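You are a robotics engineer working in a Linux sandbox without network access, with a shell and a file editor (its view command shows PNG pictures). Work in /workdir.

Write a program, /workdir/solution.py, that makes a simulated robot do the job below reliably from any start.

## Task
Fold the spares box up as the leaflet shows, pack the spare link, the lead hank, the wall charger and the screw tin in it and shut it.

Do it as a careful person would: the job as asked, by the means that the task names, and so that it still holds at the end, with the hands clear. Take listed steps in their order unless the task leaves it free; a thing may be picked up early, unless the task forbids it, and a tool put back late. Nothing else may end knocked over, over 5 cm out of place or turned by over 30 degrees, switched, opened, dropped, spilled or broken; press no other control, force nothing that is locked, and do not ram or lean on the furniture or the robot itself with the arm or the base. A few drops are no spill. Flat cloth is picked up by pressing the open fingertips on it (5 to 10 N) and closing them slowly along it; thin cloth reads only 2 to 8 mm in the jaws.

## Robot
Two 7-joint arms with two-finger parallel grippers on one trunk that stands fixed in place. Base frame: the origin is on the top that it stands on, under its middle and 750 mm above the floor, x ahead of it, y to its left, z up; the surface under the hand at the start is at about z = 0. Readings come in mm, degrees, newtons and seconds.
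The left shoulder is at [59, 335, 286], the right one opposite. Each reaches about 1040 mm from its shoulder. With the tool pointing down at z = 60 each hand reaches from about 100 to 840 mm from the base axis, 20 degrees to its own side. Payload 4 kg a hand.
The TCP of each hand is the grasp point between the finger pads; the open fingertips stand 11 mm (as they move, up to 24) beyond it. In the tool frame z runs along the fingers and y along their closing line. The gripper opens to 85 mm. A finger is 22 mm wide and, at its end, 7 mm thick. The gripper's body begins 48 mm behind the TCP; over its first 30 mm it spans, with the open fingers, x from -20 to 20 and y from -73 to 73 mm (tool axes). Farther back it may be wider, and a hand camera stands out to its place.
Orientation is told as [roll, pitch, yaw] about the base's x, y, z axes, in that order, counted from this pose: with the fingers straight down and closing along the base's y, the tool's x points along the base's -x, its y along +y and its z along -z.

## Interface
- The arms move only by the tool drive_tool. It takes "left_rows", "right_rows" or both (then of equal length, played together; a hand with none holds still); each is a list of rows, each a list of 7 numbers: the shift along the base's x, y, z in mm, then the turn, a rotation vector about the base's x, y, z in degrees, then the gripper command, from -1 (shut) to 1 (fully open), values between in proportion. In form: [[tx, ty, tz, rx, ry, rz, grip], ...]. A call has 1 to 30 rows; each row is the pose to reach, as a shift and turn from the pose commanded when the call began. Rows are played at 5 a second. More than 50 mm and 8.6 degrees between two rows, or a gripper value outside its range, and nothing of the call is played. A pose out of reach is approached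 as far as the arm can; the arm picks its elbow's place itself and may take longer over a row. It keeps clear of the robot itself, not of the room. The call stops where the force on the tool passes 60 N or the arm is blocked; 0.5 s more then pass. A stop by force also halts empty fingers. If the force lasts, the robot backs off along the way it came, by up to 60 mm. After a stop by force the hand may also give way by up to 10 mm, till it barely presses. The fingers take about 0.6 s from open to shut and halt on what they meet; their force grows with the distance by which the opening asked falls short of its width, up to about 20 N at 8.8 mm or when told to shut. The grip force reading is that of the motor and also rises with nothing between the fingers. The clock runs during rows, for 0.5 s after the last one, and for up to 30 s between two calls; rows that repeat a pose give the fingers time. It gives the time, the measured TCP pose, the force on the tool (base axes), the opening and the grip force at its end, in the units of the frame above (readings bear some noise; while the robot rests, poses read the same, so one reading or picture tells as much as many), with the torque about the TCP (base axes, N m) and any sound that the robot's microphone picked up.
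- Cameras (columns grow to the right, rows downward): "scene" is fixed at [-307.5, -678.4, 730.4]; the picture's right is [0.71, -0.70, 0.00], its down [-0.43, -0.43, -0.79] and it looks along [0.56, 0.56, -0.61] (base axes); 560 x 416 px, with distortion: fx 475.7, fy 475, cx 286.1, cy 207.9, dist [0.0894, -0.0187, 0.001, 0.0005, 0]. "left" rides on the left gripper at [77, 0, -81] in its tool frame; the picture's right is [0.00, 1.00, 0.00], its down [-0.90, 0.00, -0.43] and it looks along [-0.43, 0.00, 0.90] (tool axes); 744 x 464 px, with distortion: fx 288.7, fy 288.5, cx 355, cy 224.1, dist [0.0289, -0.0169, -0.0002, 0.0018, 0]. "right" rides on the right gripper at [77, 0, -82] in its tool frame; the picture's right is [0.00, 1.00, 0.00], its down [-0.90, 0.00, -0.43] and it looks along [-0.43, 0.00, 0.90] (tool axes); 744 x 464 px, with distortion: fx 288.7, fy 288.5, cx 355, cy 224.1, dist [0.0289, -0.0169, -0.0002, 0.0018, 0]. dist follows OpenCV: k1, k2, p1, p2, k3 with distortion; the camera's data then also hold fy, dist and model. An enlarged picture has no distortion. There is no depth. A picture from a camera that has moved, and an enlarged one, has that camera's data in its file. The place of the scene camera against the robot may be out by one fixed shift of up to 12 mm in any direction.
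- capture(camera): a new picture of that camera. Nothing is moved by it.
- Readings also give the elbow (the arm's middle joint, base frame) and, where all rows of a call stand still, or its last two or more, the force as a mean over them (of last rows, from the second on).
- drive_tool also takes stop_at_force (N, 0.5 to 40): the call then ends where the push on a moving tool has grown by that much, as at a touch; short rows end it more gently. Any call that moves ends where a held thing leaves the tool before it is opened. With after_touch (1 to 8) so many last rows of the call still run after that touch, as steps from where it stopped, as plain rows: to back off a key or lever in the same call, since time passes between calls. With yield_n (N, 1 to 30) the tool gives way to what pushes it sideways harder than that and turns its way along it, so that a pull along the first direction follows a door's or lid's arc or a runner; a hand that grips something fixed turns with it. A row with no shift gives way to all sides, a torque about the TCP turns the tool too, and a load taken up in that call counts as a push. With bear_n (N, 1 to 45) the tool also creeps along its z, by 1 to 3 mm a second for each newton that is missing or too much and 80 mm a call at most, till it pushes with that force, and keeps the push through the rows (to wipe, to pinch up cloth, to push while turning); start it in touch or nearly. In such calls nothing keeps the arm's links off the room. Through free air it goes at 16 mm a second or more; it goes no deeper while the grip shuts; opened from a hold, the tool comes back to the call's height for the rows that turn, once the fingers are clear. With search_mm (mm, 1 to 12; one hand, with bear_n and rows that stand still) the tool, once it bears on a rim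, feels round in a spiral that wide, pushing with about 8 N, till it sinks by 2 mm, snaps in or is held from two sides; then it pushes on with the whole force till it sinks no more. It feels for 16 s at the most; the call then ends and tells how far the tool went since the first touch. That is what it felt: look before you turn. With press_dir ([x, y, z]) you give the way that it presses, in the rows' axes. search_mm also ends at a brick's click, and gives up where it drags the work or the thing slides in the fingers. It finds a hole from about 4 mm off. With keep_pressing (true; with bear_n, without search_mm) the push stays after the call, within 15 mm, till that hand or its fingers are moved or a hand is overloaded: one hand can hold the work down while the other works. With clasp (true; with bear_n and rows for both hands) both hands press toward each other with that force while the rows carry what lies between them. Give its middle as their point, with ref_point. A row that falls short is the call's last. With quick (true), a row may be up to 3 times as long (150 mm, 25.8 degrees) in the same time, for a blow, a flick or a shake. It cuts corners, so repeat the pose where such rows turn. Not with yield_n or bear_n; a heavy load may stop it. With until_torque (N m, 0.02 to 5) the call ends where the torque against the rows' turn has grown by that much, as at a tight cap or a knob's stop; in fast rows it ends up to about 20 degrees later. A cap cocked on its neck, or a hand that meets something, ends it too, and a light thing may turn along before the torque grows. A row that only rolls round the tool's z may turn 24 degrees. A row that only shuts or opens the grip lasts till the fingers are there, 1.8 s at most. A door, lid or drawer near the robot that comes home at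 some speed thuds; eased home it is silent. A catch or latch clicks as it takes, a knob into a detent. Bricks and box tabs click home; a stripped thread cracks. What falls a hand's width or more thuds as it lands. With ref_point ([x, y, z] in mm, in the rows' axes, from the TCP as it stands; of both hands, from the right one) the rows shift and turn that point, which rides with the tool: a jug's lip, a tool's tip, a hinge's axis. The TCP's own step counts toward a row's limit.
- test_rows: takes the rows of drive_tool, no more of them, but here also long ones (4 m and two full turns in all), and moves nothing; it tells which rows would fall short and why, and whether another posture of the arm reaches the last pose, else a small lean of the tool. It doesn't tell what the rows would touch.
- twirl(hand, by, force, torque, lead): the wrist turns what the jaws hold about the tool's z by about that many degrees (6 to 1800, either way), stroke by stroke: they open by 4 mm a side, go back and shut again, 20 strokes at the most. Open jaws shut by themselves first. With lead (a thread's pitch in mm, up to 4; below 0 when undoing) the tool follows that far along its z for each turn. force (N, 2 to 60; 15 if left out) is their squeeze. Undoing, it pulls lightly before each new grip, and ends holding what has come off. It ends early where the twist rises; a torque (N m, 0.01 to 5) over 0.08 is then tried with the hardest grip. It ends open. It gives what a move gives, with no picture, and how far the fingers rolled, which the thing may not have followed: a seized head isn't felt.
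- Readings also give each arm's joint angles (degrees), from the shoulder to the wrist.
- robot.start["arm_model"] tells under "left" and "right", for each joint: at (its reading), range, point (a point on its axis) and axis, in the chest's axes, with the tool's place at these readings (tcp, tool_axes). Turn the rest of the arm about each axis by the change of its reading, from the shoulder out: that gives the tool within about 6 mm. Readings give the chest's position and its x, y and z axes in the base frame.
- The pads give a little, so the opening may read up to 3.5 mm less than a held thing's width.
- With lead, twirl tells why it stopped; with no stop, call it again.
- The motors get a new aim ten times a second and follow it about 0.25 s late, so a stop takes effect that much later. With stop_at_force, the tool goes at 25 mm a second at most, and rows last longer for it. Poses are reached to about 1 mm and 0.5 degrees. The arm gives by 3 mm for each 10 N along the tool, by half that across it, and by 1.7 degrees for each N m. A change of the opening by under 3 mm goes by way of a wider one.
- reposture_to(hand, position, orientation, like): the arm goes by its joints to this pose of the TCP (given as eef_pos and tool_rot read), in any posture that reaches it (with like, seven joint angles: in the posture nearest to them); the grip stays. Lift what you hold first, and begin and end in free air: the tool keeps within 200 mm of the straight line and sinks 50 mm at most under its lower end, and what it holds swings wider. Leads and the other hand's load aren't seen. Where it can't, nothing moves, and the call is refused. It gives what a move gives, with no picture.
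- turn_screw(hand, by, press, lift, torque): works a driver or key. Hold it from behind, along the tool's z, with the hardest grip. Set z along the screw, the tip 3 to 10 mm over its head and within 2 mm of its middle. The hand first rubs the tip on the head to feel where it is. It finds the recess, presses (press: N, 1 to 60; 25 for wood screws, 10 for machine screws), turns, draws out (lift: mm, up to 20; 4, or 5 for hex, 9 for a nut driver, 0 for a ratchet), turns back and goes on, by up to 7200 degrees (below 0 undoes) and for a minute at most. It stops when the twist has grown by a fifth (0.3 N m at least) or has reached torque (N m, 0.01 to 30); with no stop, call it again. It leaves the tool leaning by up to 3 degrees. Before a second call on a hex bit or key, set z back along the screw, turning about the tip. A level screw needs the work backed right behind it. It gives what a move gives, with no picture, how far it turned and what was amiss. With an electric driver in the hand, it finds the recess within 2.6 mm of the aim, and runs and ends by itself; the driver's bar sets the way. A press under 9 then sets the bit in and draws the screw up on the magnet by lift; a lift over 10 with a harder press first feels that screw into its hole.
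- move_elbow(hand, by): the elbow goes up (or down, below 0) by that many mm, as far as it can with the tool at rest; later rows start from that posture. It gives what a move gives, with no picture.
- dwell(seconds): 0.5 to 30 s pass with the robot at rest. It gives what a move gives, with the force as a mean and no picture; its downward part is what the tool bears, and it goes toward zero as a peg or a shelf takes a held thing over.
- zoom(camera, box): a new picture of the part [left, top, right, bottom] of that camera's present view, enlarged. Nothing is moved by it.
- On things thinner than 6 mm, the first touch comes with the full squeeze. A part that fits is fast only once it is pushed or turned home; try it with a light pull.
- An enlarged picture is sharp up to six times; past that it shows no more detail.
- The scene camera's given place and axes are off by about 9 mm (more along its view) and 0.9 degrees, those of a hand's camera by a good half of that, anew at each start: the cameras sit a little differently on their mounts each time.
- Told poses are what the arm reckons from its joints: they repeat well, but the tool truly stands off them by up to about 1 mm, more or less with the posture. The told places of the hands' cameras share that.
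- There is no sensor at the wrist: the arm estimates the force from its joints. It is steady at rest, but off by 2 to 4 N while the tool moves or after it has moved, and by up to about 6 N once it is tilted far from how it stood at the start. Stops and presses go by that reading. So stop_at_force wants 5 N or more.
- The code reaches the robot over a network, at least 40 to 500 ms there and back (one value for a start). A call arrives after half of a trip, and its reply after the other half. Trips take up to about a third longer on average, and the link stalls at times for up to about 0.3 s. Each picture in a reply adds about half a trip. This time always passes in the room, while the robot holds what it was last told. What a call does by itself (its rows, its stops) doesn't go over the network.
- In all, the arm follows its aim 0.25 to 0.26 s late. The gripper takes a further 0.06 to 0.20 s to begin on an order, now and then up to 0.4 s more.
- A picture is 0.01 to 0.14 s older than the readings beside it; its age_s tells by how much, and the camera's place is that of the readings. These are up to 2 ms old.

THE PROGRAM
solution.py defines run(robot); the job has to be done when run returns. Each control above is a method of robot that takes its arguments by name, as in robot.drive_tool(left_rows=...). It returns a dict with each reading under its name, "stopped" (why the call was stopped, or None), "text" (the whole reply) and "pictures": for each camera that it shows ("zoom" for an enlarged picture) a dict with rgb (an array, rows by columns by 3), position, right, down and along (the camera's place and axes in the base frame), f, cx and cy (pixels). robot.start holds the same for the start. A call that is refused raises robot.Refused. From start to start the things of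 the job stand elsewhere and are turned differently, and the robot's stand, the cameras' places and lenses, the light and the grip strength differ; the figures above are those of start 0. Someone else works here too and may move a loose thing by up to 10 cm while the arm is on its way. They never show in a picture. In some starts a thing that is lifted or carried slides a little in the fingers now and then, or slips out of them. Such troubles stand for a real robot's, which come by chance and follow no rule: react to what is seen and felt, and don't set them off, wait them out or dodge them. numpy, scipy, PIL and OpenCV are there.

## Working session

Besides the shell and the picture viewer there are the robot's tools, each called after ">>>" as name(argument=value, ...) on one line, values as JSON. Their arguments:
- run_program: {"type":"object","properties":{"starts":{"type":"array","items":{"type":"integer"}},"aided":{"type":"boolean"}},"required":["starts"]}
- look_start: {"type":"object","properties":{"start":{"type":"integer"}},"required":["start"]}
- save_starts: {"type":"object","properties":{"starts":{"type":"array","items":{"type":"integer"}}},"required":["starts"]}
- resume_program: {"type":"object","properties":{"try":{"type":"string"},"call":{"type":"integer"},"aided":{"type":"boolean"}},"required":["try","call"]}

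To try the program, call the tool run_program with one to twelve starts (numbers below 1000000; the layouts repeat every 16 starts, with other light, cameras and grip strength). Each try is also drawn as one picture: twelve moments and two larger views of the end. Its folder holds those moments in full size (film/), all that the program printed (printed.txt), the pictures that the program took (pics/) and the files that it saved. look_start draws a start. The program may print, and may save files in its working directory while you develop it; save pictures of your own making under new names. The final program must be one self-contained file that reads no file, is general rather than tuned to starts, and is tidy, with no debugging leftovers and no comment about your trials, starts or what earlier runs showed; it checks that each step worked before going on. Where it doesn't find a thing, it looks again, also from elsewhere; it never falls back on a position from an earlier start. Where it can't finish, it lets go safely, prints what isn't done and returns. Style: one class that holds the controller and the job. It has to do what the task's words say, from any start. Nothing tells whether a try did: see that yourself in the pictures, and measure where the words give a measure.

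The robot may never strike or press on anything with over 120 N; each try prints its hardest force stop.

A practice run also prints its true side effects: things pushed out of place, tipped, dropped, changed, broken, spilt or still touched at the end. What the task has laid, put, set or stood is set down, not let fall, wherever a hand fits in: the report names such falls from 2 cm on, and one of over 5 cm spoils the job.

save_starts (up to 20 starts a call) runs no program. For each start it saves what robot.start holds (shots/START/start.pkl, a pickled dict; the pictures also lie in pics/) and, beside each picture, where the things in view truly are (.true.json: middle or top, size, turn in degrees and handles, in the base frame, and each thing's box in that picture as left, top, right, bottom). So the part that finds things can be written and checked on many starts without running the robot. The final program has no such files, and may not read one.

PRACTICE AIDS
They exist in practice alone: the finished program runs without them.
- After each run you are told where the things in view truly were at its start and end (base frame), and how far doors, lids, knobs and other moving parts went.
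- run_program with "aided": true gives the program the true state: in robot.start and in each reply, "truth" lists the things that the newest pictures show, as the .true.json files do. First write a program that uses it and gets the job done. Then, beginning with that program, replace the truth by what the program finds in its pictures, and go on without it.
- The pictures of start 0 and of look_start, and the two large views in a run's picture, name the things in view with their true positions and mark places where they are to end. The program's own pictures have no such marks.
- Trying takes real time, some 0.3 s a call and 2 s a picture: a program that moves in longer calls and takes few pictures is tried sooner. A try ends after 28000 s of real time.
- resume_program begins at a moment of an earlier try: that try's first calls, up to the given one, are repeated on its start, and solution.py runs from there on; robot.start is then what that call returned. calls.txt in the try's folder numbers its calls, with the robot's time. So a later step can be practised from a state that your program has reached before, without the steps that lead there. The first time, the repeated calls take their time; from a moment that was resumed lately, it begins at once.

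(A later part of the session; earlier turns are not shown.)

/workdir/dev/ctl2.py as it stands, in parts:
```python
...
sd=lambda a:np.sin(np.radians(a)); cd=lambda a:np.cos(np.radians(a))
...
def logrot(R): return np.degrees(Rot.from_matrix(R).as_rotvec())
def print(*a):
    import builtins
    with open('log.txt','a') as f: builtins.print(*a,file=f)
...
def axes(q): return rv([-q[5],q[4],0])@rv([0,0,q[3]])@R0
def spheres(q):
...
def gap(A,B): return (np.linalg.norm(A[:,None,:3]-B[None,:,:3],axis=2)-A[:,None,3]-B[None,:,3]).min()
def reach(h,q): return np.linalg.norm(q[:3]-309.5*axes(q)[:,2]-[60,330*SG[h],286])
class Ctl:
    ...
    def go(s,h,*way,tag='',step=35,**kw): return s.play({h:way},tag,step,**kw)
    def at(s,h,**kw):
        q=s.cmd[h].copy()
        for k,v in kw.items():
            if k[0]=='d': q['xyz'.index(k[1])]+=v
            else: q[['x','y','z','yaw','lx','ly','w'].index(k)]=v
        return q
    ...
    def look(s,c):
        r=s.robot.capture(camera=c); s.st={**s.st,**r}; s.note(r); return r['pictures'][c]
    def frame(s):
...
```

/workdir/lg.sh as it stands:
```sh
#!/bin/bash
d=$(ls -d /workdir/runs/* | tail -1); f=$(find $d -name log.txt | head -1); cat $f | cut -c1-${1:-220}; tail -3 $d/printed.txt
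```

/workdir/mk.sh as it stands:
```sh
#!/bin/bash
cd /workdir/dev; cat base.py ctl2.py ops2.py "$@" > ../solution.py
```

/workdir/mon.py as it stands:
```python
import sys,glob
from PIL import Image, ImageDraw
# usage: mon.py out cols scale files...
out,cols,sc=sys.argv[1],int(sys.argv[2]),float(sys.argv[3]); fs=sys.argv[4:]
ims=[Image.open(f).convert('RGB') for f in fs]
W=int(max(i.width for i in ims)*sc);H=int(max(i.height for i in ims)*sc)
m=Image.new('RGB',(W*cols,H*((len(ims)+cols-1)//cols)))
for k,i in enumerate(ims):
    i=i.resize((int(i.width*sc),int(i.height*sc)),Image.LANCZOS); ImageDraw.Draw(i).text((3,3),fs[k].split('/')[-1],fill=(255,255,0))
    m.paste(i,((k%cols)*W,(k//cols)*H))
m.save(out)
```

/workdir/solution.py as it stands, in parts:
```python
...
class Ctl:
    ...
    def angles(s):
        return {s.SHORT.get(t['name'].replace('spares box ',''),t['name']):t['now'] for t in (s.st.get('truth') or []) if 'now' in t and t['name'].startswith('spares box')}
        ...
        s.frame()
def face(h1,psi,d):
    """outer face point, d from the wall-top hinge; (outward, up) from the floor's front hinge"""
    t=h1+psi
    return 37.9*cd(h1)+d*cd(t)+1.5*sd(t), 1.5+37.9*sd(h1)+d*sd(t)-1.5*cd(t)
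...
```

View /tmp/a.png

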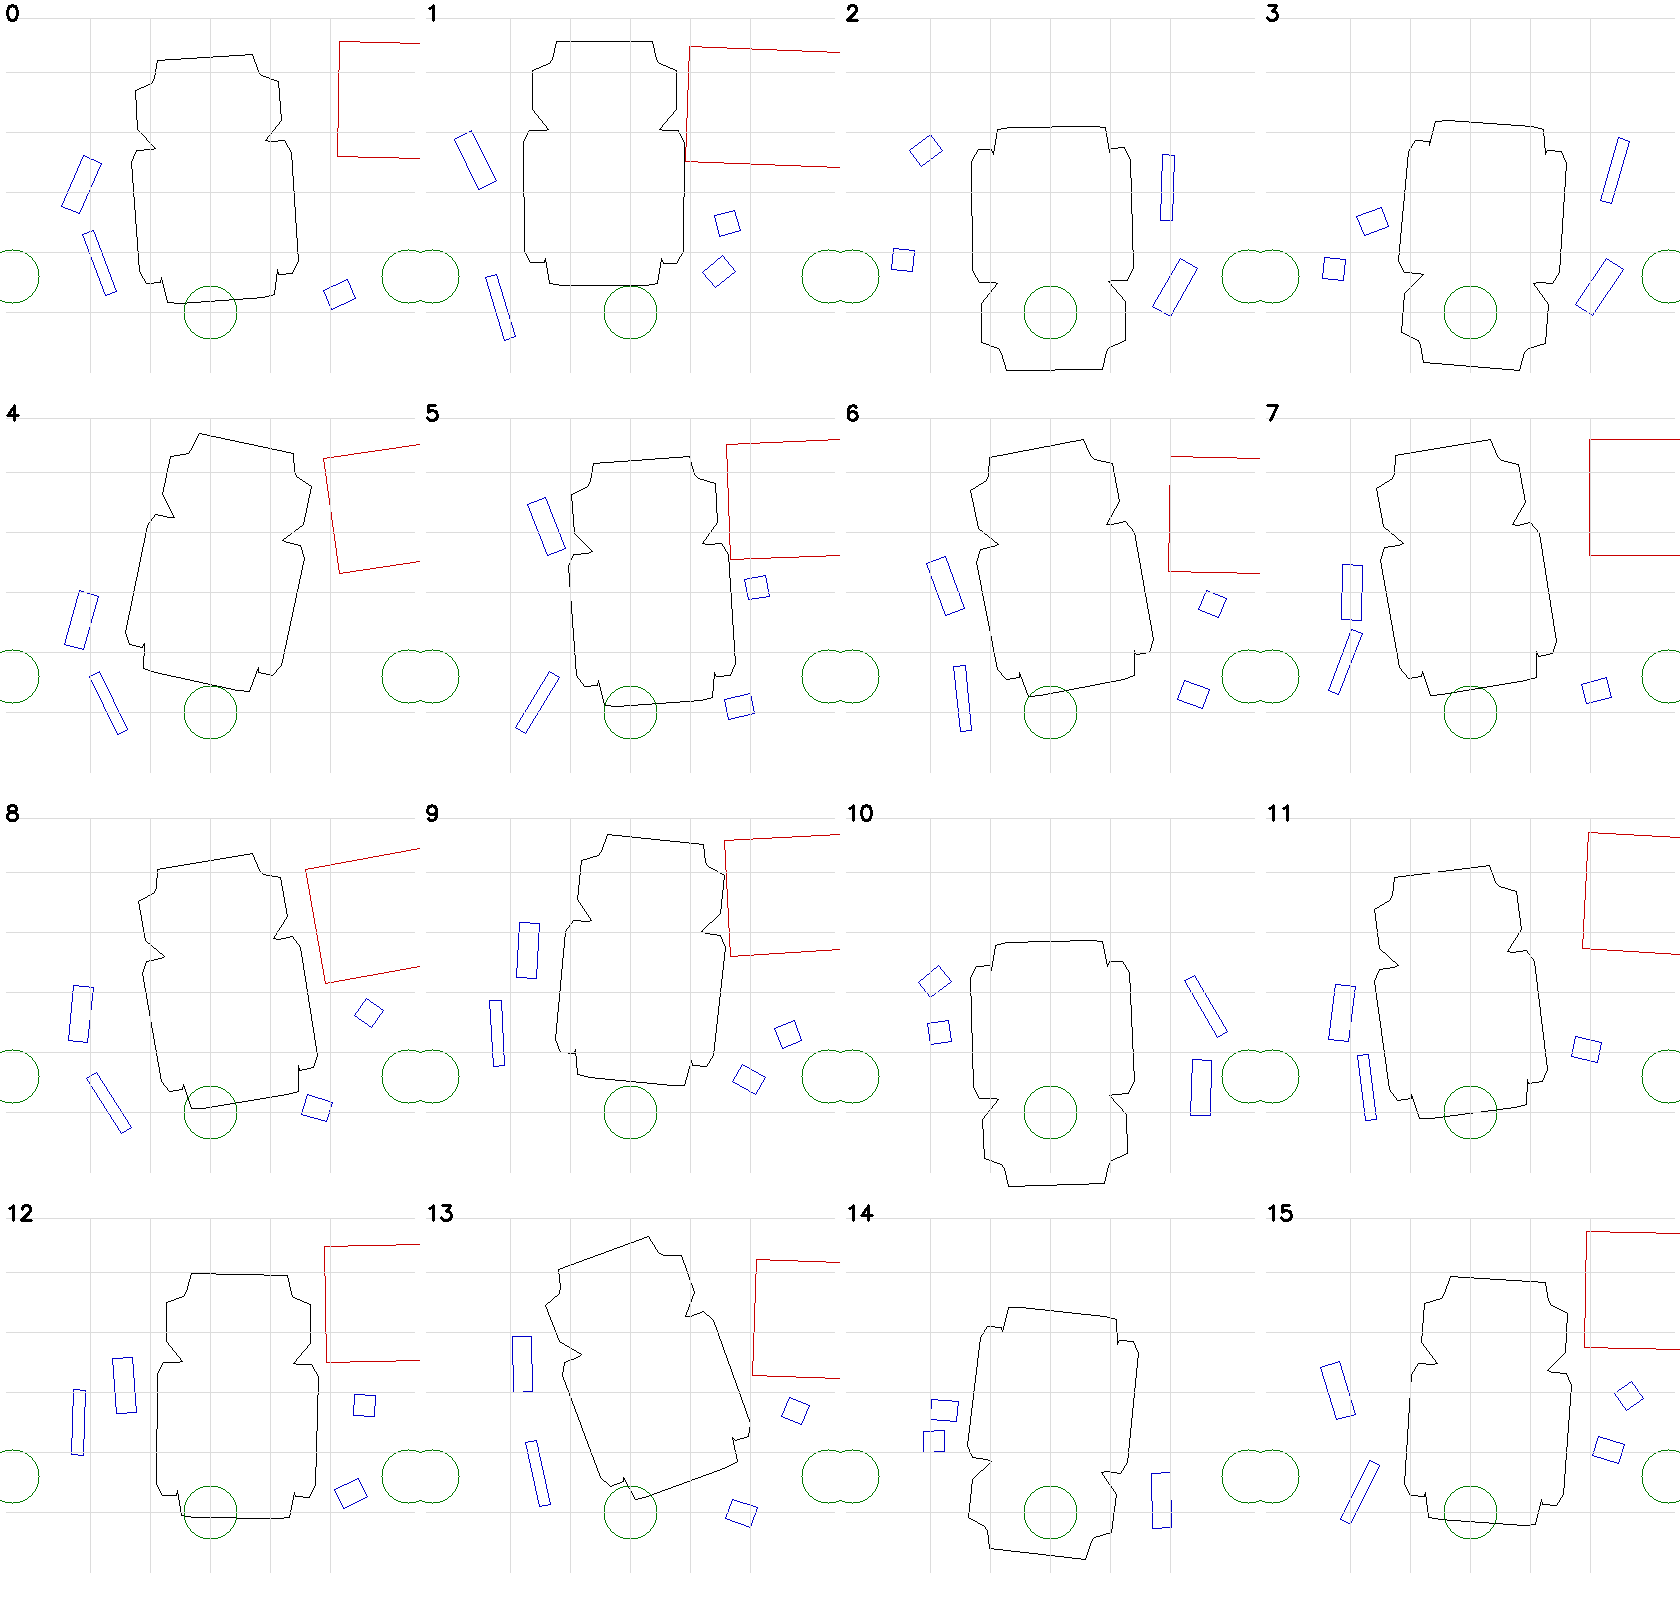

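```bash
cd /workdir; python3 mon.py /tmp/b.png 3 0.85 shots/2/pics/000_{scene,left,right}.png shots/10/pics/000_{scene,left,right}.png shots/14/pics/000_{scene,left,right}.png
```

```text
(no output)
```

View /tmp/b.png

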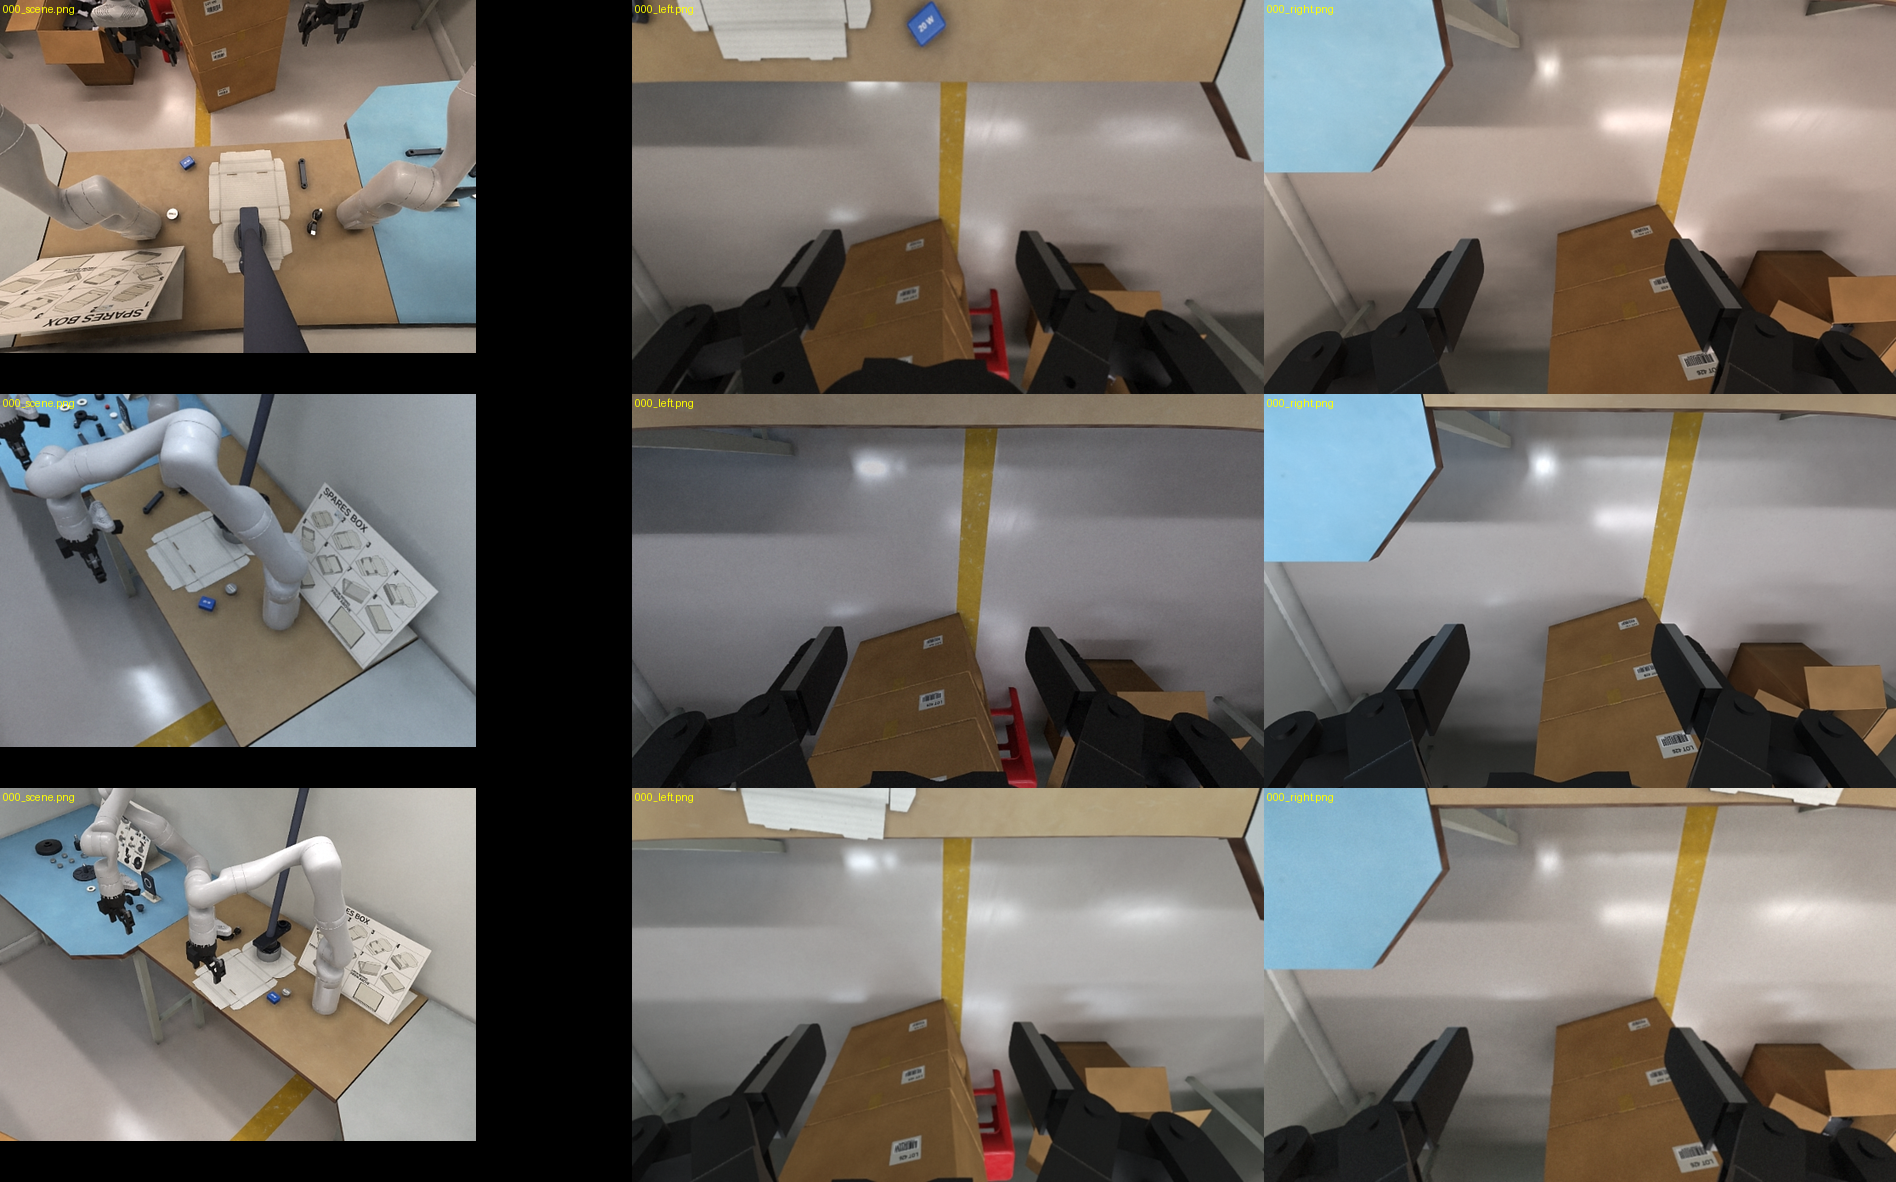

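```bash
cd /workdir; cat > dev/ops2.py <<'EOF'
HS,LS=96.45,38.3
class Ops(Ctl):
    def over(s,h,q,z=100):
        a=s.cmd[h].copy(); b=np.array(q); top=max(z,q[2]); way=[]
        if a[2]<top-1: a[2]=top; way.append(a)
        b[2]=top
        return way+[b,q]
    def park(s,h,x=290,y=190,z=200):
        s.go(h,*s.over(h,np.array([x,SG[h]*y,z,0,0,0,85.]),z)[:-1],tag='park')
    def hold(s,h,a,b,yaw=0,lean=(0,0),z=-9):
        Q=lambda z:s.q([a,b,z],yaw,lean)
        s.go(h,*s.over(h,Q(12)),*[Q(k) for k in (6,1,-3,z)],tag='hold')
    def lift(s,h,z=100): s.go(h,s.at(h,z=z),tag='up')
    def fold(s,h,P,n,L,yaw,top=172,w=70,lean=4.1,bite=13,r=None,w2=30):
        P=np.array(P,float); n=np.array(n,float); z0=-0.8
        Q=lambda x,z,w=w:s.q([*(P+n*x),z],yaw,n*lean,w,n)
        s.go(h,*s.over(h,Q(L-8,9)),Q(L+5,7),Q(L+5,3),Q(L+5,z0),Q(L+5,z0),tag='down')
        s.go(h,*[Q(L+k,z0) for k in np.linspace(2,-bite,6)],tag='press')
        s.go(h,*[Q((L-bite)*cd(a),z0+(L-3)*sd(a)) for a in (4,10,17,24,31,38,45)],tag='lift')
        r=r or 0.72*L
        z1=z0+(L-3)*sd(45)
        s.go(h,*[Q((L-bite)*cd(45)*k,z1+(r-z1)*(1-k)) for k in (0.75,0.5,0.25)],Q(1.5,r),Q(1.5,r,w2),Q(1.5,r,w2),tag='push')
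        pt=lambda a:Q(r*cd(a)+1.5*sd(a),1.5+r*sd(a)-1.5*cd(a),w2)
        s.go(h,*[pt(a) for a in np.linspace(100,top,6)],pt(top),tag='over')
        s.go(h,*[pt(a) for a in np.linspace(top-15,90,5)],Q(8,r,w2),Q(9,r+22,w2),tag='off')
    def side(s,h,a,**kw):
        g=SG[h]; s.fold(h,(a,g*HS),(0,g),LS,0,**kw)
    def carry(s,h,a,b,O,A,yaw=0,w=30,n=None):
        s.go(h,*s.over(h,s.q([a,b,12],yaw,w=w)),tag='straddle')
        s.go(h,s.q([a,b,12],yaw,w=15),s.q([a,b,12],yaw),s.q([a,b,12],yaw),tag='pinch')
        s.O=np.append(O,0); s.A=A
        s.go(h,s.q([a,b,12],yaw),step=15,tag='slide')
        s.go(h,s.q([a,b,12],yaw,w=20),s.q([a,b,12],yaw,w=w),s.q([a,b,14],yaw,w=w),s.q([a,b,60],yaw,w=w),tag='free')
    def ear(s,h,e,end=118,lean=(0,0),yaw=0):
        g=SG[h]; lean=np.array(lean,float)
        def Q(ph,r,z=14):
            q=s.q([e*(63.2+r*cd(ph)),g*(98-r*sd(ph)),24.],yaw,lean)
            R=axes(q); q[:3]+=R[:,2]*(24-z)/-R[2,2]; return q
        s.go(h,*s.over(h,Q(-38,38)),tag='ear down')
        s.go(h,*[Q(ph,35) for ph in (*range(-25,106,15),end)],tag='ear')
        s.go(h,*[Q(ph,35) for ph in (90,70,50,35)],tag='ear off')
    def start_view(s):
        s.go('right',s.at('right',dz=40))
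        s.go('left',[260,0,330,0,22,0,85]); s.look('left'); s.go('left',[260,130,200,0,0,0,85])
        s.frame()
EOF
cat > dev/e9.py <<'EOF'
def run(robot):
    c=Ops(robot); c.start_view()
    c.hold('right',-5,-50)
    c.side('left',45)
    c.lift('right'); c.park('right',y=130,z=300)
    c.carry('left',30,HS,(220,28),0); c.frame()
    c.hold('left',5,55)
    c.side('right',45); c.frame()
    c.ear('right',1)
    c.lift('left'); c.hold('left',35,55)
    c.ear('right',-1,lean=(0,6))
    c.lift('right'); c.lift('left'); c.go('left',c.q([35,110,80],0))
    c.hold('right',30,-60); c.frame()
    c.ear('left',1)
    c.ear('left',-1,lean=(0,-12))
    c.lift('left'); c.lift('right'); c.frame()
EOF
./mk.sh e9.py
```

```text
(no output)
```

>>> run_program(starts=[9], aided=true)

```text
start 9: the program ran to its end; ended at 90 s after 44 calls; force stops 0; side effects: none; picture: runs/024_start9/film.png
truly, at the start (base frame, mm): spares box middle [200.0, -16.0, 2.0], turned -96.0 degrees; spare link middle [132.0, 222.0, 8.0], turned 3.0 degrees; spares box inside top [201.0, -16.0, 3.0], turned -96.0 degrees; lead hank middle [270.0, 171.0, 11.0], turned -3.0 degrees; wall charger middle [55.0, -198.0, 11.0], turned -120.0 degrees; screw tin middle [130.0, -263.0, 9.0], turned -68.0 degrees; box leaflet middle [368.0, -372.0, 133.0], turned -87.0 degrees; spares box right lid wing middle [357.0, -139.0, 2.0], turned to 0.0 degrees (shut 90.0, open 0.0); spares box left lid wing middle [379.0, 72.0, 2.0], turned to 0.0 degrees (shut 90.0, open 0.0); spares box left back ear middle [296.0, 90.0, 2.0], turned to 0.0 degrees (shut 90.0, open 0.0); spares box right back ear middle [272.0, -140.0, 2.0], turned to 0.0 degrees (shut 90.0, open 0.0); spares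 box lid flap middle [441.0, -41.0, 2.0], turned to 0.0 degrees (shut 90.0, open 0.0); spares box lid middle [365.0, -33.0, 2.0], turned to -0.0 degrees (shut 90.0, open 0.0); spares box back wall middle [285.0, -25.0, 2.0], turned to -0.0 degrees (shut 90.0, open 0.0); spares box left side middle [212.0, 99.0, 2.0], turned to 0.0 degrees (shut 90.0, open 0.0); spares box right side middle [188.0, -131.0, 2.0], turned to 0.0 degrees (shut 90.0, open 0.0)
truly, at the end (base frame, mm): spares box middle [216.0, 21.0, 2.0], turned -75.0 degrees; spare link middle [132.0, 222.0, 8.0], turned 3.0 degrees; spares box inside top [218.0, 21.0, 3.0], turned -75.0 degrees; lead hank middle [263.0, 174.0, 11.0], turned 2.0 degrees; wall charger middle [55.0, -198.0, 11.0], turned -120.0 degrees; screw tin middle [130.0, -263.0, 9.0], turned -68.0 degrees; spares box left front ear middle [106.0, 100.0, 19.0], turned to -12.5 degrees (shut 90.0, open 0.0); spares box right side middle [242.0, -77.0, 20.0], turned to 78.0 degrees (shut 90.0, open 0.0); spares box left side middle [190.0, 117.0, 20.0], turned to 78.6 degrees (shut 90.0, open 0.0); spares box right back ear middle [324.0, -56.0, 20.0], turned to -2.5 degrees (shut 90.0, open 0.0); spares box back wall middle [299.0, 43.0, 2.0], turned to 0.2 degrees (shut 90.0, open 0.0); spares box right front ear middle [158.0, -98.0, 20.0], turned to 1.3 degrees (shut 90.0, open 0.0); spares box front wall middle [133.0, -1.0, 2.0], turned to 1.1 degrees (shut 90.0, open 0.0); spares box wall top middle [112.0, -7.0, 2.0], turned to 0.3 degrees (shut 90.0, open 0.0); spares box inner wall middle [90.0, -13.0, 3.0], turned to 1.3 degrees (shut 90.0, open 0.0); spares box left back ear middle [272.0, 141.0, 20.0], turned to -3.6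 degrees (shut 90.0, open 0.0)
truly, parts that move: spares box right lid wing turns from 90 (shut) to 0 (open) degrees: 0 at the start, 0 to 1.3 on the way, 1.3 at the end; spares box left lid wing turns from 90 (shut) to 0 (open) degrees: 0 at the start, 0 to 0.9 on the way, 0.9 at the end; spares box left back ear turns from 90 (shut) to 0 (open) degrees: 0 at the start, -26.3 to 8.6 on the way, -3.6 at the end; spares box right back ear turns from 90 (shut) to 0 (open) degrees: 0 at the start, -23.1 to 0.5 on the way, -2.5 at the end; spares box lid flap turns from 90 (shut) to 0 (open) degrees: 0 at the start, 0 to 0 on the way, 0 at the end; spares box lid turns from 90 (shut) to 0 (open) degrees: -0 at the start, -0.4 to 4.9 on the way, 3.6 at the end; spares box back wall turns from 90 (shut) to 0 (open) degrees: -0 at the start, -6.1 to 2.2 on the way, 0.2 at the end; spares box left side turns from 90 (shut) to 0 (open) degrees: 0 at the start, 0 to 146.9 on the way, 78.6 at the end
```

```bash
cd /workdir; ./lg.sh
```

```text
    1  | r p(413,-202,374) e(-0.4,-0.2,0.9) F(0,-1,-1) w85 g0 el(178,-411,682)  >>  box[200.0, -16.0, 2.0, -96.0, 0]
    3  | l p(260,-0,330) e(-0.5,-0.5,-0.1) F(1,1,-1) w85 g0 el(241,281,662)  >> 
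    6  | l p(260,130,200) e(0.2,0.3,-0.5) F(-1,0,0) w85 g0 el(118,333,703)  >> 
frame [199.8 -16.    0. ] -6.06 1 7
   10 hold | r p(-6,-50,27) e(-1.0,-0.4,11.6) F(-1,-3,34) w0 g30 el(249,-170,626)  >> 
   13 down | l p(45,106,18) e(-0.1,-0.5,0.2) F(-1,-0,5) w70 g1 el(265,196,628)  >> 
   15 press | l p(45,99,17) e(-0.1,11.0,-1.1) F(2,18,2) w73 g9 el(266,189,625)  >> 
   17 lift | l p(45,88,44) e(-0.1,7.2,0.6) F(1,14,4) w72 g7 el(254,210,639)  >> SL=44
   19 push | l p(45,89,61) e(-0.4,4.3,8.9) F(-2,11,27) w31 g7 el(245,227,649)  >> SL=79
   21 over | l p(45,58,40) e(0.1,2.4,9.0) F(-3,9,27) w31 g6 el(253,191,633)  >> eLB=-26 SL=147 eLF=-26
   23 off | l p(44,92,74) e(-0.7,-0.2,0.1) F(-0,1,-1) w30 g0 el(241,248,657)  >> eLB=-16 SL=76 eLF=-16
   24 up | r p(-5,-50,100) e(-0.2,-0.2,0.1) F(0,-1,-0) w0 g21 el(237,-250,659)  >> 
   27 park | r p(102,-104,300) e(0.2,-0.2,0.1) F(-1,-0,-1) w85 g0 el(91,-355,705)  >> 
   28 straddle | l p(30,96,36) e(-0.5,-0.1,-0.1) F(-0,-0,1) w30 g0 el(250,195,636)  >> 
   30 pinch | l p(29,96,37) e(-0.7,-0.1,0.5) F(-1,1,6) w3 g34 el(249,196,637)  >> SL=90 box[198.0, -17.0, 2.0, -96.0, 0]
   32 slide | l p(30,96,37) e(-0.3,-1.0,0.6) F(-2,-2,7) w3 g35 el(249,221,646)  >>  box[218.0, 26.0, 2.0, -90.0, 0]
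   34 free | l p(30,96,84) e(-0.1,-0.2,0.4) F(-0,-0,-1) w30 g0 el(225,274,669)  >> SL=76
frame [218.3  26.7   0. ] -0.17 1 7
   36 hold | l p(5,55,26) e(0.4,-0.3,10.6) F(-1,3,33) w0 g30 el(237,176,635)  >> 
   40 down | r p(45,-106,19) e(0.0,-0.0,1.1) F(1,-0,2) w70 g0 el(286,-212,620)  >> 
   42 press | r p(45,-98,18) e(0.0,-10.4,-0.4) F(2,-16,4) w72 g9 el(289,-206,616)  >> 
   44 lift | r p(45,-88,43) e(-0.1,-7.9,0.3) F(1,-12,4) w72 g8 el(286,-229,626)  >> SR=42
   46 push | r p(44,-87,52) e(-1.2,-1.9,0.1) F(1,-3,2) w30 g2 el(283,-238,631)  >> SR=85
   48 over | r p(44,-59,41) e(-0.8,-3.2,9.4) F(-2,-9,25) w31 g6 el(290,-211,618)  >> eRB=-23 SR=146 eRF=-23
   50 off | r p(45,-92,74) e(-0.3,-0.2,-0.0) F(0,-1,-2) w30 g0 el(273,-265,643)  >> eRB=-12 SR=75 eRF=-12
frame [218.3  26.8   0. ] 0.07 1 6
   52 ear down | r p(94,-128,49) e(0.6,-6.6,11.0) F(-1,-15,33) w0 g32 el(306,-270,622)  >> SR=64
   55 ear | r p(54,-74,44) e(7.0,-6.9,5.5) F(9,-12,11) w0 g33 el(289,-210,618)  >> eRB=-8 SR=141 box[214.0, 33.0, 1.0, -90.0, 0]
   56 ear off | r p(91,-79,39) e(-0.7,-1.5,1.1) F(-2,-2,4) w0 g32 el(317,-234,605)  >> eRB=-1 SR=134 box[225.0, 30.0, 1.0, -85.0, 0]
   58 up | l p(5,55,99) e(-0.6,-0.2,-0.6) F(-1,-0,-2) w0 g30 el(213,256,671)  >> 
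   60 hold | l p(35,55,26) e(-0.0,-0.1,10.7) F(-3,4,32) w0 g30 el(259,192,630)  >> 
   62 ear down | r p(-94,-128,41) e(-1.1,-8.3,3.2) F(-0,-11,13) w0 g32 el(212,-153,636)  >> eRF=-4 SR=48
   65 ear | r p(-80,-78,46) e(-32.9,-12.0,8.3) F(-42,-14,28) w0 g32 el(253,-153,615)  >> eRF=13 BW=2 h2=3 h1=-9 h3=4 SR=129 eRB=-3 box[235.0, 37.0, 4.0, -83.0, 2]
   67 ear off | r p(-90,-80,43) e(2.2,-3.6,4.9) F(4,-7,15) w0 g32 el(221,-139,625)  >> 
   68 up | r p(-92,-77,100) e(-0.6,-0.8,-0.3) F(-0,0,-1) w0 g32 el(212,-193,654)  >> BW=1 eRF=1 h2=0 h3=1 h1=0 SR=78 box[231.0, 36.0, 1.0, -84.0, 0]
   69 up | l p(35,55,100) e(-0.4,-0.0,-0.1) F(-1,1,-2) w0 g29 el(228,263,666)  >>  box[228.0, 34.0, 2.0, -84.0, 0]
   70  | l p(34,110,104) e(-0.6,-0.2,-0.0) F(-0,-1,0) w0 g29 el(209,302,679)  >> 
   73 hold | r p(30,-60,27) e(0.1,-0.4,11.5) F(-3,-5,29) w0 g30 el(290,-186,608)  >> 
frame [228.6  33.6   0. ] 6.33 1 5
   75 ear down | l p(95,125,49) e(2.1,3.8,11.3) F(1,10,34) w0 g29 el(269,285,648)  >> SL=70
   77 ear | l p(61,77,46) e(14.3,9.7,8.4) F(27,20,20) w0 g29 el(252,228,646)  >> eLB=9 BW=-6 SL=131 lid=5 box[209.0, 12.0, 3.0, -73.0, 1]
   79 ear off | l p(88,83,40) e(-3.8,5.2,1.9) F(-9,7,11) w0 g29 el(283,253,634)  >> eLB=7 BW=-5 SL=130 box[216.0, 16.0, 3.0, -75.0, 1]
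   82 ear down | l p(-93,117,38) e(-0.2,-1.1,0.4) F(-1,1,0) w0 g29 el(195,147,640)  >> SL=76 BW=1 eLB=-0 box[216.0, 19.0, 1.0, -75.0, 0]
   !! gap -14 reach 276
   86 ear | l p(-49,65,39) e(-2.1,1.0,1.5) F(-7,4,5) w0 g29 el(184,134,637)  >> SL=143 eLF=-22 eLB=-20
   !! gap -5 reach 310
   87 ear off | l p(-91,74,38) e(1.1,-0.8,0.3) F(-0,1,1) w0 g29 el(158,126,640)  >> eLF=-13 SL=118 eLB=-4
   88 up | l p(-91,74,99) e(0.8,-0.8,-0.5) F(-1,-1,-0) w0 g29 el(144,191,674)  >> SL=79
   90 up | r p(12,-68,99) e(-0.2,0.1,-0.6) F(0,-0,-1) w0 g32 el(267,-244,642)  >>  box[216.0, 21.0, 2.0, -75.0, 0]
frame [216.2  20.6   0. ] 15.04 1 5
```

```bash
cd /workdir; cat > /tmp/hs.py <<'EOF'
exec(open('/workdir/dev/base.py').read()); exec(open('/workdir/dev/ctl2.py').read().replace('def print(','def print_('))
import itertools
class F(Ctl):
    def __init__(s): s.O=np.array([220,28,0.]); s.A=0
c=F(); n=np.array([-1.,0]); 
def traj(b,kind):
    P=np.array([-66.6,b]); Q=lambda x,z,w=60,l=4.6:c.q([*(P+n*x),z],90,n*l,w,n)
    if kind==0:
        T=[Q(84,0),Q(60,30),Q(40,22)]+[c.q([*(P+n*(41*cd(a))),22+41*sd(a)],90,(0,0),w) for a in (0,30,60,75) for w in (0,30)]
    else:
        T=[c.q([*(P+n*x),z],90,(0,0),w) for x,z,w in ((70,55,45),(20,50,45),(-3,40,45),(-3,15,45),(-3,15,10))]
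    return T
for kind,b in ((0,32),(0,15),(1,15),(1,0)):
    T=traj(b,kind); S=[spheres(q) for q in T]; out=[]
    for a,bb,yaw,lx,ly in itertools.product((-30,-15,0,20,45),(-60,-45,-30,-15,0),(-180,-135,-90),(0,7,14,21),(0,-7,-14)):
        q=c.q([a,bb,-9],yaw,(lx,ly)); s=spheres(q)
        g=min(gap(s,x) for x in S)
        H=np.array([a,bb]); R=H+16/24*(H-[-104,b]); m=min(66-R[0],96-abs(R[1]))
        if g>8 and (kind or m>5): out.append((np.hypot(lx,ly),round(g),round(m),a,bb,yaw,lx,ly,round(reach('right',q)),round((s[:,1]-s[:,3]).min()),round((s[:,0]+s[:,3]).max())))
    print(kind,b,[round(reach('left',q)) for q in T])
    for o in sorted(out)[:10]: print('  ',o)
EOF
python3 /tmp/hs.py
```

```text
0 32 [274, 282, 284, 284, 284, 290, 290, 299, 299, 303, 303]
   (np.float64(14.0), 9, 22, -15, -30, -180, 14, 0, 399, -69, 340)
   (np.float64(15.652475842498529), 9, 22, -15, -15, -180, 14, -7, 378, -81, 340)
   (np.float64(15.652475842498529), 13, 22, -15, -30, -180, 14, -7, 367, -96, 340)
   (np.float64(15.652475842498529), 19, 22, -15, -30, -135, 7, -14, 310, -137, 312)
   (np.float64(19.79898987322333), 9, 22, -15, 0, -180, 14, -14, 358, -106, 339)
   (np.float64(19.79898987322333), 12, 22, -15, -15, -180, 14, -14, 347, -121, 339)
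   (np.float64(19.79898987322333), 17, 25, -30, -30, -135, 14, -14, 326, -136, 324)
   (np.float64(19.79898987322333), 19, 22, -15, -30, -135, 14, -14, 335, -136, 339)
   (np.float64(19.79898987322333), 20, 22, -15, -30, -180, 14, -14, 335, -136, 339)
   (np.float64(21.0), 10, 22, -15, -30, -90, 21, 0, 422, -64, 380)
0 15 [291, 299, 300, 300, 300, 306, 306, 314, 314, 318, 318]
   (np.float64(14.0), 9, 11, -15, -45, -180, 14, 0, 387, -84, 340)
   (np.float64(15.652475842498529), 8, 22, -15, -30, -180, 14, -7, 367, -96, 340)
   (np.float64(15.652475842498529), 12, 11, -15, -45, -180, 14, -7, 355, -111, 340)
   (np.float64(15.652475842498529), 17, 11, -15, -45, -135, 7, -14, 298, -152, 312)
   (np.float64(19.79898987322333), 9, 22, -15, -15, -180, 14, -14, 347, -121, 339)
   (np.float64(19.79898987322333), 12, 22, -15, -30, -180, 14, -14, 335, -136, 339)
   (np.float64(19.79898987322333), 16, 11, -30, -45, -135, 14, -14, 314, -151, 324)
   (np.float64(19.79898987322333), 17, 11, -15, -45, -135, 14, -14, 324, -151, 339)
   (np.float64(19.79898987322333), 19, 11, -15, -45, -180, 14, -14, 324, -151, 339)
   (np.float64(21.0), 10, 11, -15, -45, -90, 21, 0, 410, -79, 380)
1 15 [305, 311, 315, 309, 309]
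   (np.float64(0.0), 9, -78, 45, -60, -90, 0, 0, 364, -94, 332)
   (np.float64(0.0), 9, -78, 45, -45, -180, 0, 0, 376, -84, 369)
   (np.float64(0.0), 9, -78, 45, -30, -180, 0, 0, 389, -69, 369)
   (np.float64(0.0), 11, -78, 45, -60, -180, 0, 0, 364, -99, 369)
   (np.float64(0.0), 11, -78, 45, -60, -135, 0, 0, 364, -84, 350)
   (np.float64(7.0), 9, -78, 45, -15, -180, 0, -7, 367, -81, 369)
   (np.float64(7.0), 9, -78, 45, -15, -90, 0, -7, 367, -81, 332)
   (np.float64(7.0), 10, -78, 45, -30, -180, 0, -7, 355, -96, 369)
   (np.float64(7.0), 10, -78, 45, -30, -90, 0, -7, 355, -96, 332)
   (np.float64(7.0), 10, -78, 45, 0, -135, 7, 0, 436, -24, 372)
1 0 [319, 325, 328, 323, 323]
   (np.float64(0.0), 9, -78, 45, -60, -180, 0, 0, 364, -99, 369)
   (np.float64(0.0), 9, -78, 45, -45, -180, 0, 0, 376, -84, 369)
   (np.float64(7.0), 9, -78, 45, -30, -180, 0, -7, 355, -96, 369)
   (np.float64(7.0), 9, -78, 45, -30, -90, 0, -7, 355, -96, 332)
   (np.float64(7.0), 10, -78, 45, -45, -180, 0, -7, 343, -111, 369)
   (np.float64(7.0), 10, -78, 45, -45, -90, 0, -7, 343, -111, 332)
   (np.float64(7.0), 10, -78, 45, -15, -135, 7, 0, 423, -39, 372)
   (np.float64(7.0), 10, -78, 45, 0, -135, 7, 0, 436, -24, 372)
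   (np.float64(7.0), 10, -37, 20, -60, -180, 7, 0, 373, -99, 358)
   (np.float64(7.0), 11, -78, 45, -60, -135, 0, -7, 331, -126, 350)
```

```bash
cd /workdir; python3 - <<'EOF'
s=open('runs/023_start9/solution.py').read()
i=s.index('HS,LS=96.45'); j=s.index('def face(')
open('dev/ops2.py','w').write(s[i:j])
EOF
cat > dev/e10.py <<'EOF'
def run(robot):
    c=Ops(robot); c.frame(); print(c.angles())
    c.park('right',y=130,z=300); c.carry('left',30,HS,(222,29),0); c.frame()
    c.go('left',[290,190,200,0,0,0,85])
    c.hold('right',-15,-30,yaw=-180,lean=(15,-6),z=-11)
    h='left'; n=np.array([-1.,0]); w=60; P=np.array([-66.6,32]); z0=-0.8
    Q=lambda x,z,w=w:c.q([*(P+n*x),z],90,n*4.6,w,n)
    c.go(h,[230,170,200,90,0,0,w])
    X=79.7
    c.go(h,[120,150,100,90,0,0,w])
    c.go(h,*c.over(h,Q(X-8,9)),Q(X+6,7),Q(X+6,3),Q(X+6,z0),Q(X+6,z0),tag='down')
    c.go(h,*[Q(X+k,z0) for k in np.linspace(3,-6,4)],tag='press')
    for seg in (((73,3),(72,8),(70,14)),((67,20),(63,25)),((58,29),(52,33))):
        c.go(h,*[Q(*p) for p in seg],tag='curl')
    c.go(h,Q(62,27),Q(74,18),Q(84,10),Q(86,3),tag='rel'); c.frame()
    c.go(h,Q(76,3),Q(68,7),Q(60,13),Q(52,18),Q(46,20),Q(42.5,20),tag='stand')
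    c.go(h,*[Q(42.5,20,k) for k in (50,40,30,20,10)],tag='close')
    def G(h1,tilt=0,w=0):
        return c.q([*(P+n*(41*cd(h1))),20+41*sd(h1)],90,-n*tilt,w)
    c.go(h,G(0),G(0),G(0),tag='pinch')
    for h1 in (10,20,30,45,60,75):
        c.go(h,G(h1),step=4,tag='raise%d'%h1)
    c.go(h,G(55),G(40),G(40,0,30),G(40,0,30),tag='open')
    c.go(h,c.at(h,z=120),tag='up'); c.frame()
EOF
./mk.sh e10.py
```

```text
(no output)
```

>>> resume_program(try="017_start9", call=44, aided=true)

```text
start 9: the program crashed; ended at 112 s after 10 calls; force stops 0; side effects: spares is still touched; picture: runs/025_start9/film.png
truly, at the start (base frame, mm): spares box middle [200.0, -16.0, 2.0], turned -96.0 degrees; spare link middle [132.0, 222.0, 8.0], turned 3.0 degrees; spares box inside top [201.0, -16.0, 3.0], turned -96.0 degrees; lead hank middle [270.0, 171.0, 11.0], turned -3.0 degrees; wall charger middle [55.0, -198.0, 11.0], turned -120.0 degrees; screw tin middle [130.0, -263.0, 9.0], turned -68.0 degrees; box leaflet middle [368.0, -372.0, 133.0], turned -87.0 degrees; spares box right lid wing middle [357.0, -139.0, 2.0], turned to 0.0 degrees (shut 90.0, open 0.0); spares box left lid wing middle [379.0, 72.0, 2.0], turned to 0.0 degrees (shut 90.0, open 0.0); spares box left back ear middle [296.0, 90.0, 2.0], turned to 0.0 degrees (shut 90.0, open 0.0); spares box right back ear middle [272.0, -140.0, 2.0], turned to 0.0 degrees (shut 90.0, open 0.0); spares box lid flap middle [441.0, -41.0, 2.0], turned to 0.0 degrees (shut 90.0, open 0.0); spares box lid middle [365.0, -33.0, 2.0], turned to -0.0 degrees (shut 90.0, open 0.0); spares box back wall middle [285.0, -25.0, 2.0], turned to -0.0 degrees (shut 90.0, open 0.0); spares box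 left side middle [212.0, 99.0, 2.0], turned to 0.0 degrees (shut 90.0, open 0.0); spares box right side middle [188.0, -131.0, 2.0], turned to 0.0 degrees (shut 90.0, open 0.0)
truly, at the end (base frame, mm): spares box middle [221.0, 27.0, 1.0], turned -91.0 degrees; spare link middle [132.0, 222.0, 8.0], turned 3.0 degrees; spares box inside top [223.0, 27.0, 3.0], turned -91.0 degrees; lead hank middle [269.0, 171.0, 11.0], turned -5.0 degrees; wall charger middle [55.0, -198.0, 11.0], turned -120.0 degrees; screw tin middle [130.0, -263.0, 9.0], turned -68.0 degrees; spares box right side middle [220.0, -79.0, 18.0], turned to 62.3 degrees (shut 90.0, open 0.0); spares box right front ear middle [152.0, -58.0, 29.0], turned to 76.7 degrees (shut 90.0, open 0.0); spares box front wall middle [136.0, 27.0, 2.0], turned to 0.1 degrees (shut 90.0, open 0.0); spares box right back ear middle [290.0, -61.0, 28.0], turned to 72.9 degrees (shut 90.0, open 0.0); spares box left front ear middle [152.0, 111.0, 28.0], turned to 73.9 degrees (shut 90.0, open 0.0); spares box back wall middle [307.0, 26.0, 1.0], turned to 0.2 degrees (shut 90.0, open 0.0); spares box wall top middle [113.0, 28.0, 2.0], turned to -0.0 degrees (shut 90.0, open 0.0); spares box inner wall middle [91.0, 28.0, 2.0], turned to -0.0 degrees (shut 90.0, open 0.0); spares box left side middle [222.0, 131.0, 19.0], turned to 65.8 degrees (shut 90.0, open 0.0); spares box left back ear middle [292.0, 111.0, 27.0], turned to 72.0 degrees (shut 90.0, open 0.0)
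truly, parts that move: spares box right lid wing turns from 90 (shut) to 0 (open) degrees: 0 at the start, 0 to 0 on the way, 0 at the end; spares box left lid wing turns from 90 (shut) to 0 (open) degrees: 0 at the start, 0 to 0 on the way, 0 at the end; spares box left back ear turns from 90 (shut) to 0 (open) degrees: 0 at the start, 0 to 72.1 on the way, 72 at the end; spares box right back ear turns from 90 (shut) to 0 (open) degrees: 0 at the start, 0 to 73 on the way, 72.9 at the end; spares box lid flap turns from 90 (shut) to 0 (open) degrees: 0 at the start, 0 to 0 on the way, -0 at the end; spares box lid turns from 90 (shut) to 0 (open) degrees: -0 at the start, -0.1 to -0 on the way, -0 at the end; spares box back wall turns from 90 (shut) to 0 (open) degrees: -0 at the start, -0 to 0.2 on the way, 0.2 at the end; spares box left side turns from 90 (shut) to 0 (open) degrees: 0 at the start, 0 to 89.6 on the way, 65.8 at the end
Traceback (most recent call last):
  File "solution.py", line 196, in run
    c.go(h,[120,150,100,90,0,0,w])
    ~~~~^^^^^^^^^^^^^^^^^^^^^^^^^^
  File "solution.py", line 97, in go
    def go(s,h,*way,tag='',step=35,**kw): return s.play({h:way},tag,step,**kw)
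                                                 ~~~~~~^^^^^^^^^^^^^^^^^^^^^^^
  File "solution.py", line 92, in play
    raise RuntimeError('short')
RuntimeError: short
```

```bash
cd /workdir; ./lg.sh
```

```text
frame [219.4  18.6   0. ] -0.34 1 5
{'eLF': 74.0, 'eRB': 73.0, 'SR': 62.3, 'eRF': 76.8, 'SL': 63.9, 'BW': 0.1, 'h1': 0.0, 'h2': -0.0, 'h3': -0.0, 'eLB': 72.1}
   !! gap 4 reach 377
   92 park | r p(72,-148,300) e(0.3,-0.1,-0.2) F(1,1,0) w85 g0 el(86,-348,706)  >> eLF=74 SL=64 eLB=72 eRF=77 SR=62 eRB=73 box[219.0, 19.0, 2.0, -90.0, 0]
   94 straddle | l p(30,104,34) e(0.4,0.4,-0.5) F(-0,0,1) w40 g0 el(255,221,642)  >> 
   95 pinch | l p(30,96,38) e(0.4,-0.4,1.8) F(0,1,2) w3 g35 el(252,220,644)  >> SL=90 box[219.0, 17.0, 2.0, -90.0, 0]
   96 slide | l p(30,94,38) e(0.2,-2.2,1.6) F(-2,-3,4) w3 g35 el(253,227,645)  >>  box[221.0, 26.0, 2.0, -90.0, 0]
   98 free | l p(30,104,82) e(-0.3,0.2,-0.1) F(-0,-0,-1) w40 g0 el(226,280,669)  >> SL=66
frame [221.4  26.3   0. ] -0.53 1 6
   99  | l p(67,164,200) e(-0.2,-0.7,0.5) F(-1,-1,0) w85 g0 el(100,349,704)  >> 
  107 hold | r p(-9,-32,28) e(-0.4,0.3,15.8) F(-4,-6,43) w0 g30 el(270,-168,613)  >> 
  110  | l p(7,144,200) e(-0.5,-0.2,-0.2) F(1,1,0) w60 g0 el(49,336,706)  >> 
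   !! gap 67 reach 226
  112  | l p(-88,126,112) e(14.1,2.9,12.4) F(1,1,1) w60 g0 el(167,309,692)  left hand out of reach, approached as far as the arm can: row 5 (row 5: joint 4 at its end (1 is at the shoulder); short by 19.0 mm and 0.0 degr
  File "solution.py", line 92, in play
    raise RuntimeError('short')
RuntimeError: short
```

```bash
cd /workdir; sed -i 's/    c.go(h,\[120,150,100,90,0,0,w\])/    c.go(h,[130,90,110,90,0,0,w])/' dev/e10.py; ./mk.sh e10.py
```

```text
(no output)
```

>>> resume_program(try="017_start9", call=44, aided=true)

```text
start 9: the program ran to its end; ended at 137 s after 27 calls; force stops 0; side effects: spares is still touched; picture: runs/026_start9/film.png
truly, at the start (base frame, mm): spares box middle [200.0, -16.0, 2.0], turned -96.0 degrees; spare link middle [132.0, 222.0, 8.0], turned 3.0 degrees; spares box inside top [201.0, -16.0, 3.0], turned -96.0 degrees; lead hank middle [270.0, 171.0, 11.0], turned -3.0 degrees; wall charger middle [55.0, -198.0, 11.0], turned -120.0 degrees; screw tin middle [130.0, -263.0, 9.0], turned -68.0 degrees; box leaflet middle [368.0, -372.0, 133.0], turned -87.0 degrees; spares box right lid wing middle [357.0, -139.0, 2.0], turned to 0.0 degrees (shut 90.0, open 0.0); spares box left lid wing middle [379.0, 72.0, 2.0], turned to 0.0 degrees (shut 90.0, open 0.0); spares box left back ear middle [296.0, 90.0, 2.0], turned to 0.0 degrees (shut 90.0, open 0.0); spares box right back ear middle [272.0, -140.0, 2.0], turned to 0.0 degrees (shut 90.0, open 0.0); spares box lid flap middle [441.0, -41.0, 2.0], turned to 0.0 degrees (shut 90.0, open 0.0); spares box lid middle [365.0, -33.0, 2.0], turned to -0.0 degrees (shut 90.0, open 0.0); spares box back wall middle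 [285.0, -25.0, 2.0], turned to -0.0 degrees (shut 90.0, open 0.0); spares box left side middle [212.0, 99.0, 2.0], turned to 0.0 degrees (shut 90.0, open 0.0); spares box right side middle [188.0, -131.0, 2.0], turned to 0.0 degrees (shut 90.0, open 0.0)
truly, at the end (base frame, mm): spares box middle [224.0, 28.0, 1.0], turned -91.0 degrees; spare link middle [132.0, 222.0, 8.0], turned 3.0 degrees; spares box inside top [226.0, 28.0, 3.0], turned -91.0 degrees; lead hank middle [269.0, 171.0, 11.0], turned -5.0 degrees; wall charger middle [55.0, -198.0, 11.0], turned -120.0 degrees; screw tin middle [130.0, -263.0, 9.0], turned -68.0 degrees; spares box right side middle [222.0, -78.0, 18.0], turned to 61.9 degrees (shut 90.0, open 0.0); spares box right front ear middle [154.0, -56.0, 29.0], turned to 76.9 degrees (shut 90.0, open 0.0); spares box inner wall middle [116.0, 30.0, 46.0], turned to 21.7 degrees (shut 90.0, open 0.0); spares box front wall middle [142.0, 29.0, 12.0], turned to 34.8 degrees (shut 90.0, open 0.0); spares box right back ear middle [292.0, -60.0, 28.0], turned to 72.8 degrees (shut 90.0, open 0.0); spares box wall top middle [124.0, 30.0, 26.0], turned to 15.3 degrees (shut 90.0, open 0.0); spares box back wall middle [310.0, 26.0, 2.0], turned to 0.7 degrees (shut 90.0, open 0.0); spares box left front ear middle [156.0, 114.0, 29.0], turned to 74.0 degrees (shut 90.0, open 0.0); spares box left side middle [226.0, 133.0, 19.0], turned to 63.3 degrees (shut 90.0, open 0.0); spares box left back ear middle [296.0, 113.0, 28.0], turned to 72.0 degrees (shut 90.0, open 0.0)
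truly, parts that move: spares box right lid wing turns from 90 (shut) to 0 (open) degrees: 0 at the start, 0 to 0 on the way, 0 at the end; spares box left lid wing turns from 90 (shut) to 0 (open) degrees: 0 at the start, 0 to 0 on the way, 0 at the end; spares box left back ear turns from 90 (shut) to 0 (open) degrees: 0 at the start, 0 to 72.1 on the way, 72 at the end; spares box right back ear turns from 90 (shut) to 0 (open) degrees: 0 at the start, 0 to 73 on the way, 72.8 at the end; spares box lid flap turns from 90 (shut) to 0 (open) degrees: 0 at the start, 0 to 0 on the way, -0 at the end; spares box lid turns from 90 (shut) to 0 (open) degrees: -0 at the start, -0.1 to -0 on the way, -0 at the end; spares box back wall turns from 90 (shut) to 0 (open) degrees: -0 at the start, -0 to 0.7 on the way, 0.7 at the end; spares box left side turns from 90 (shut) to 0 (open) degrees: 0 at the start, 0 to 89.6 on the way, 63.3 at the end
```

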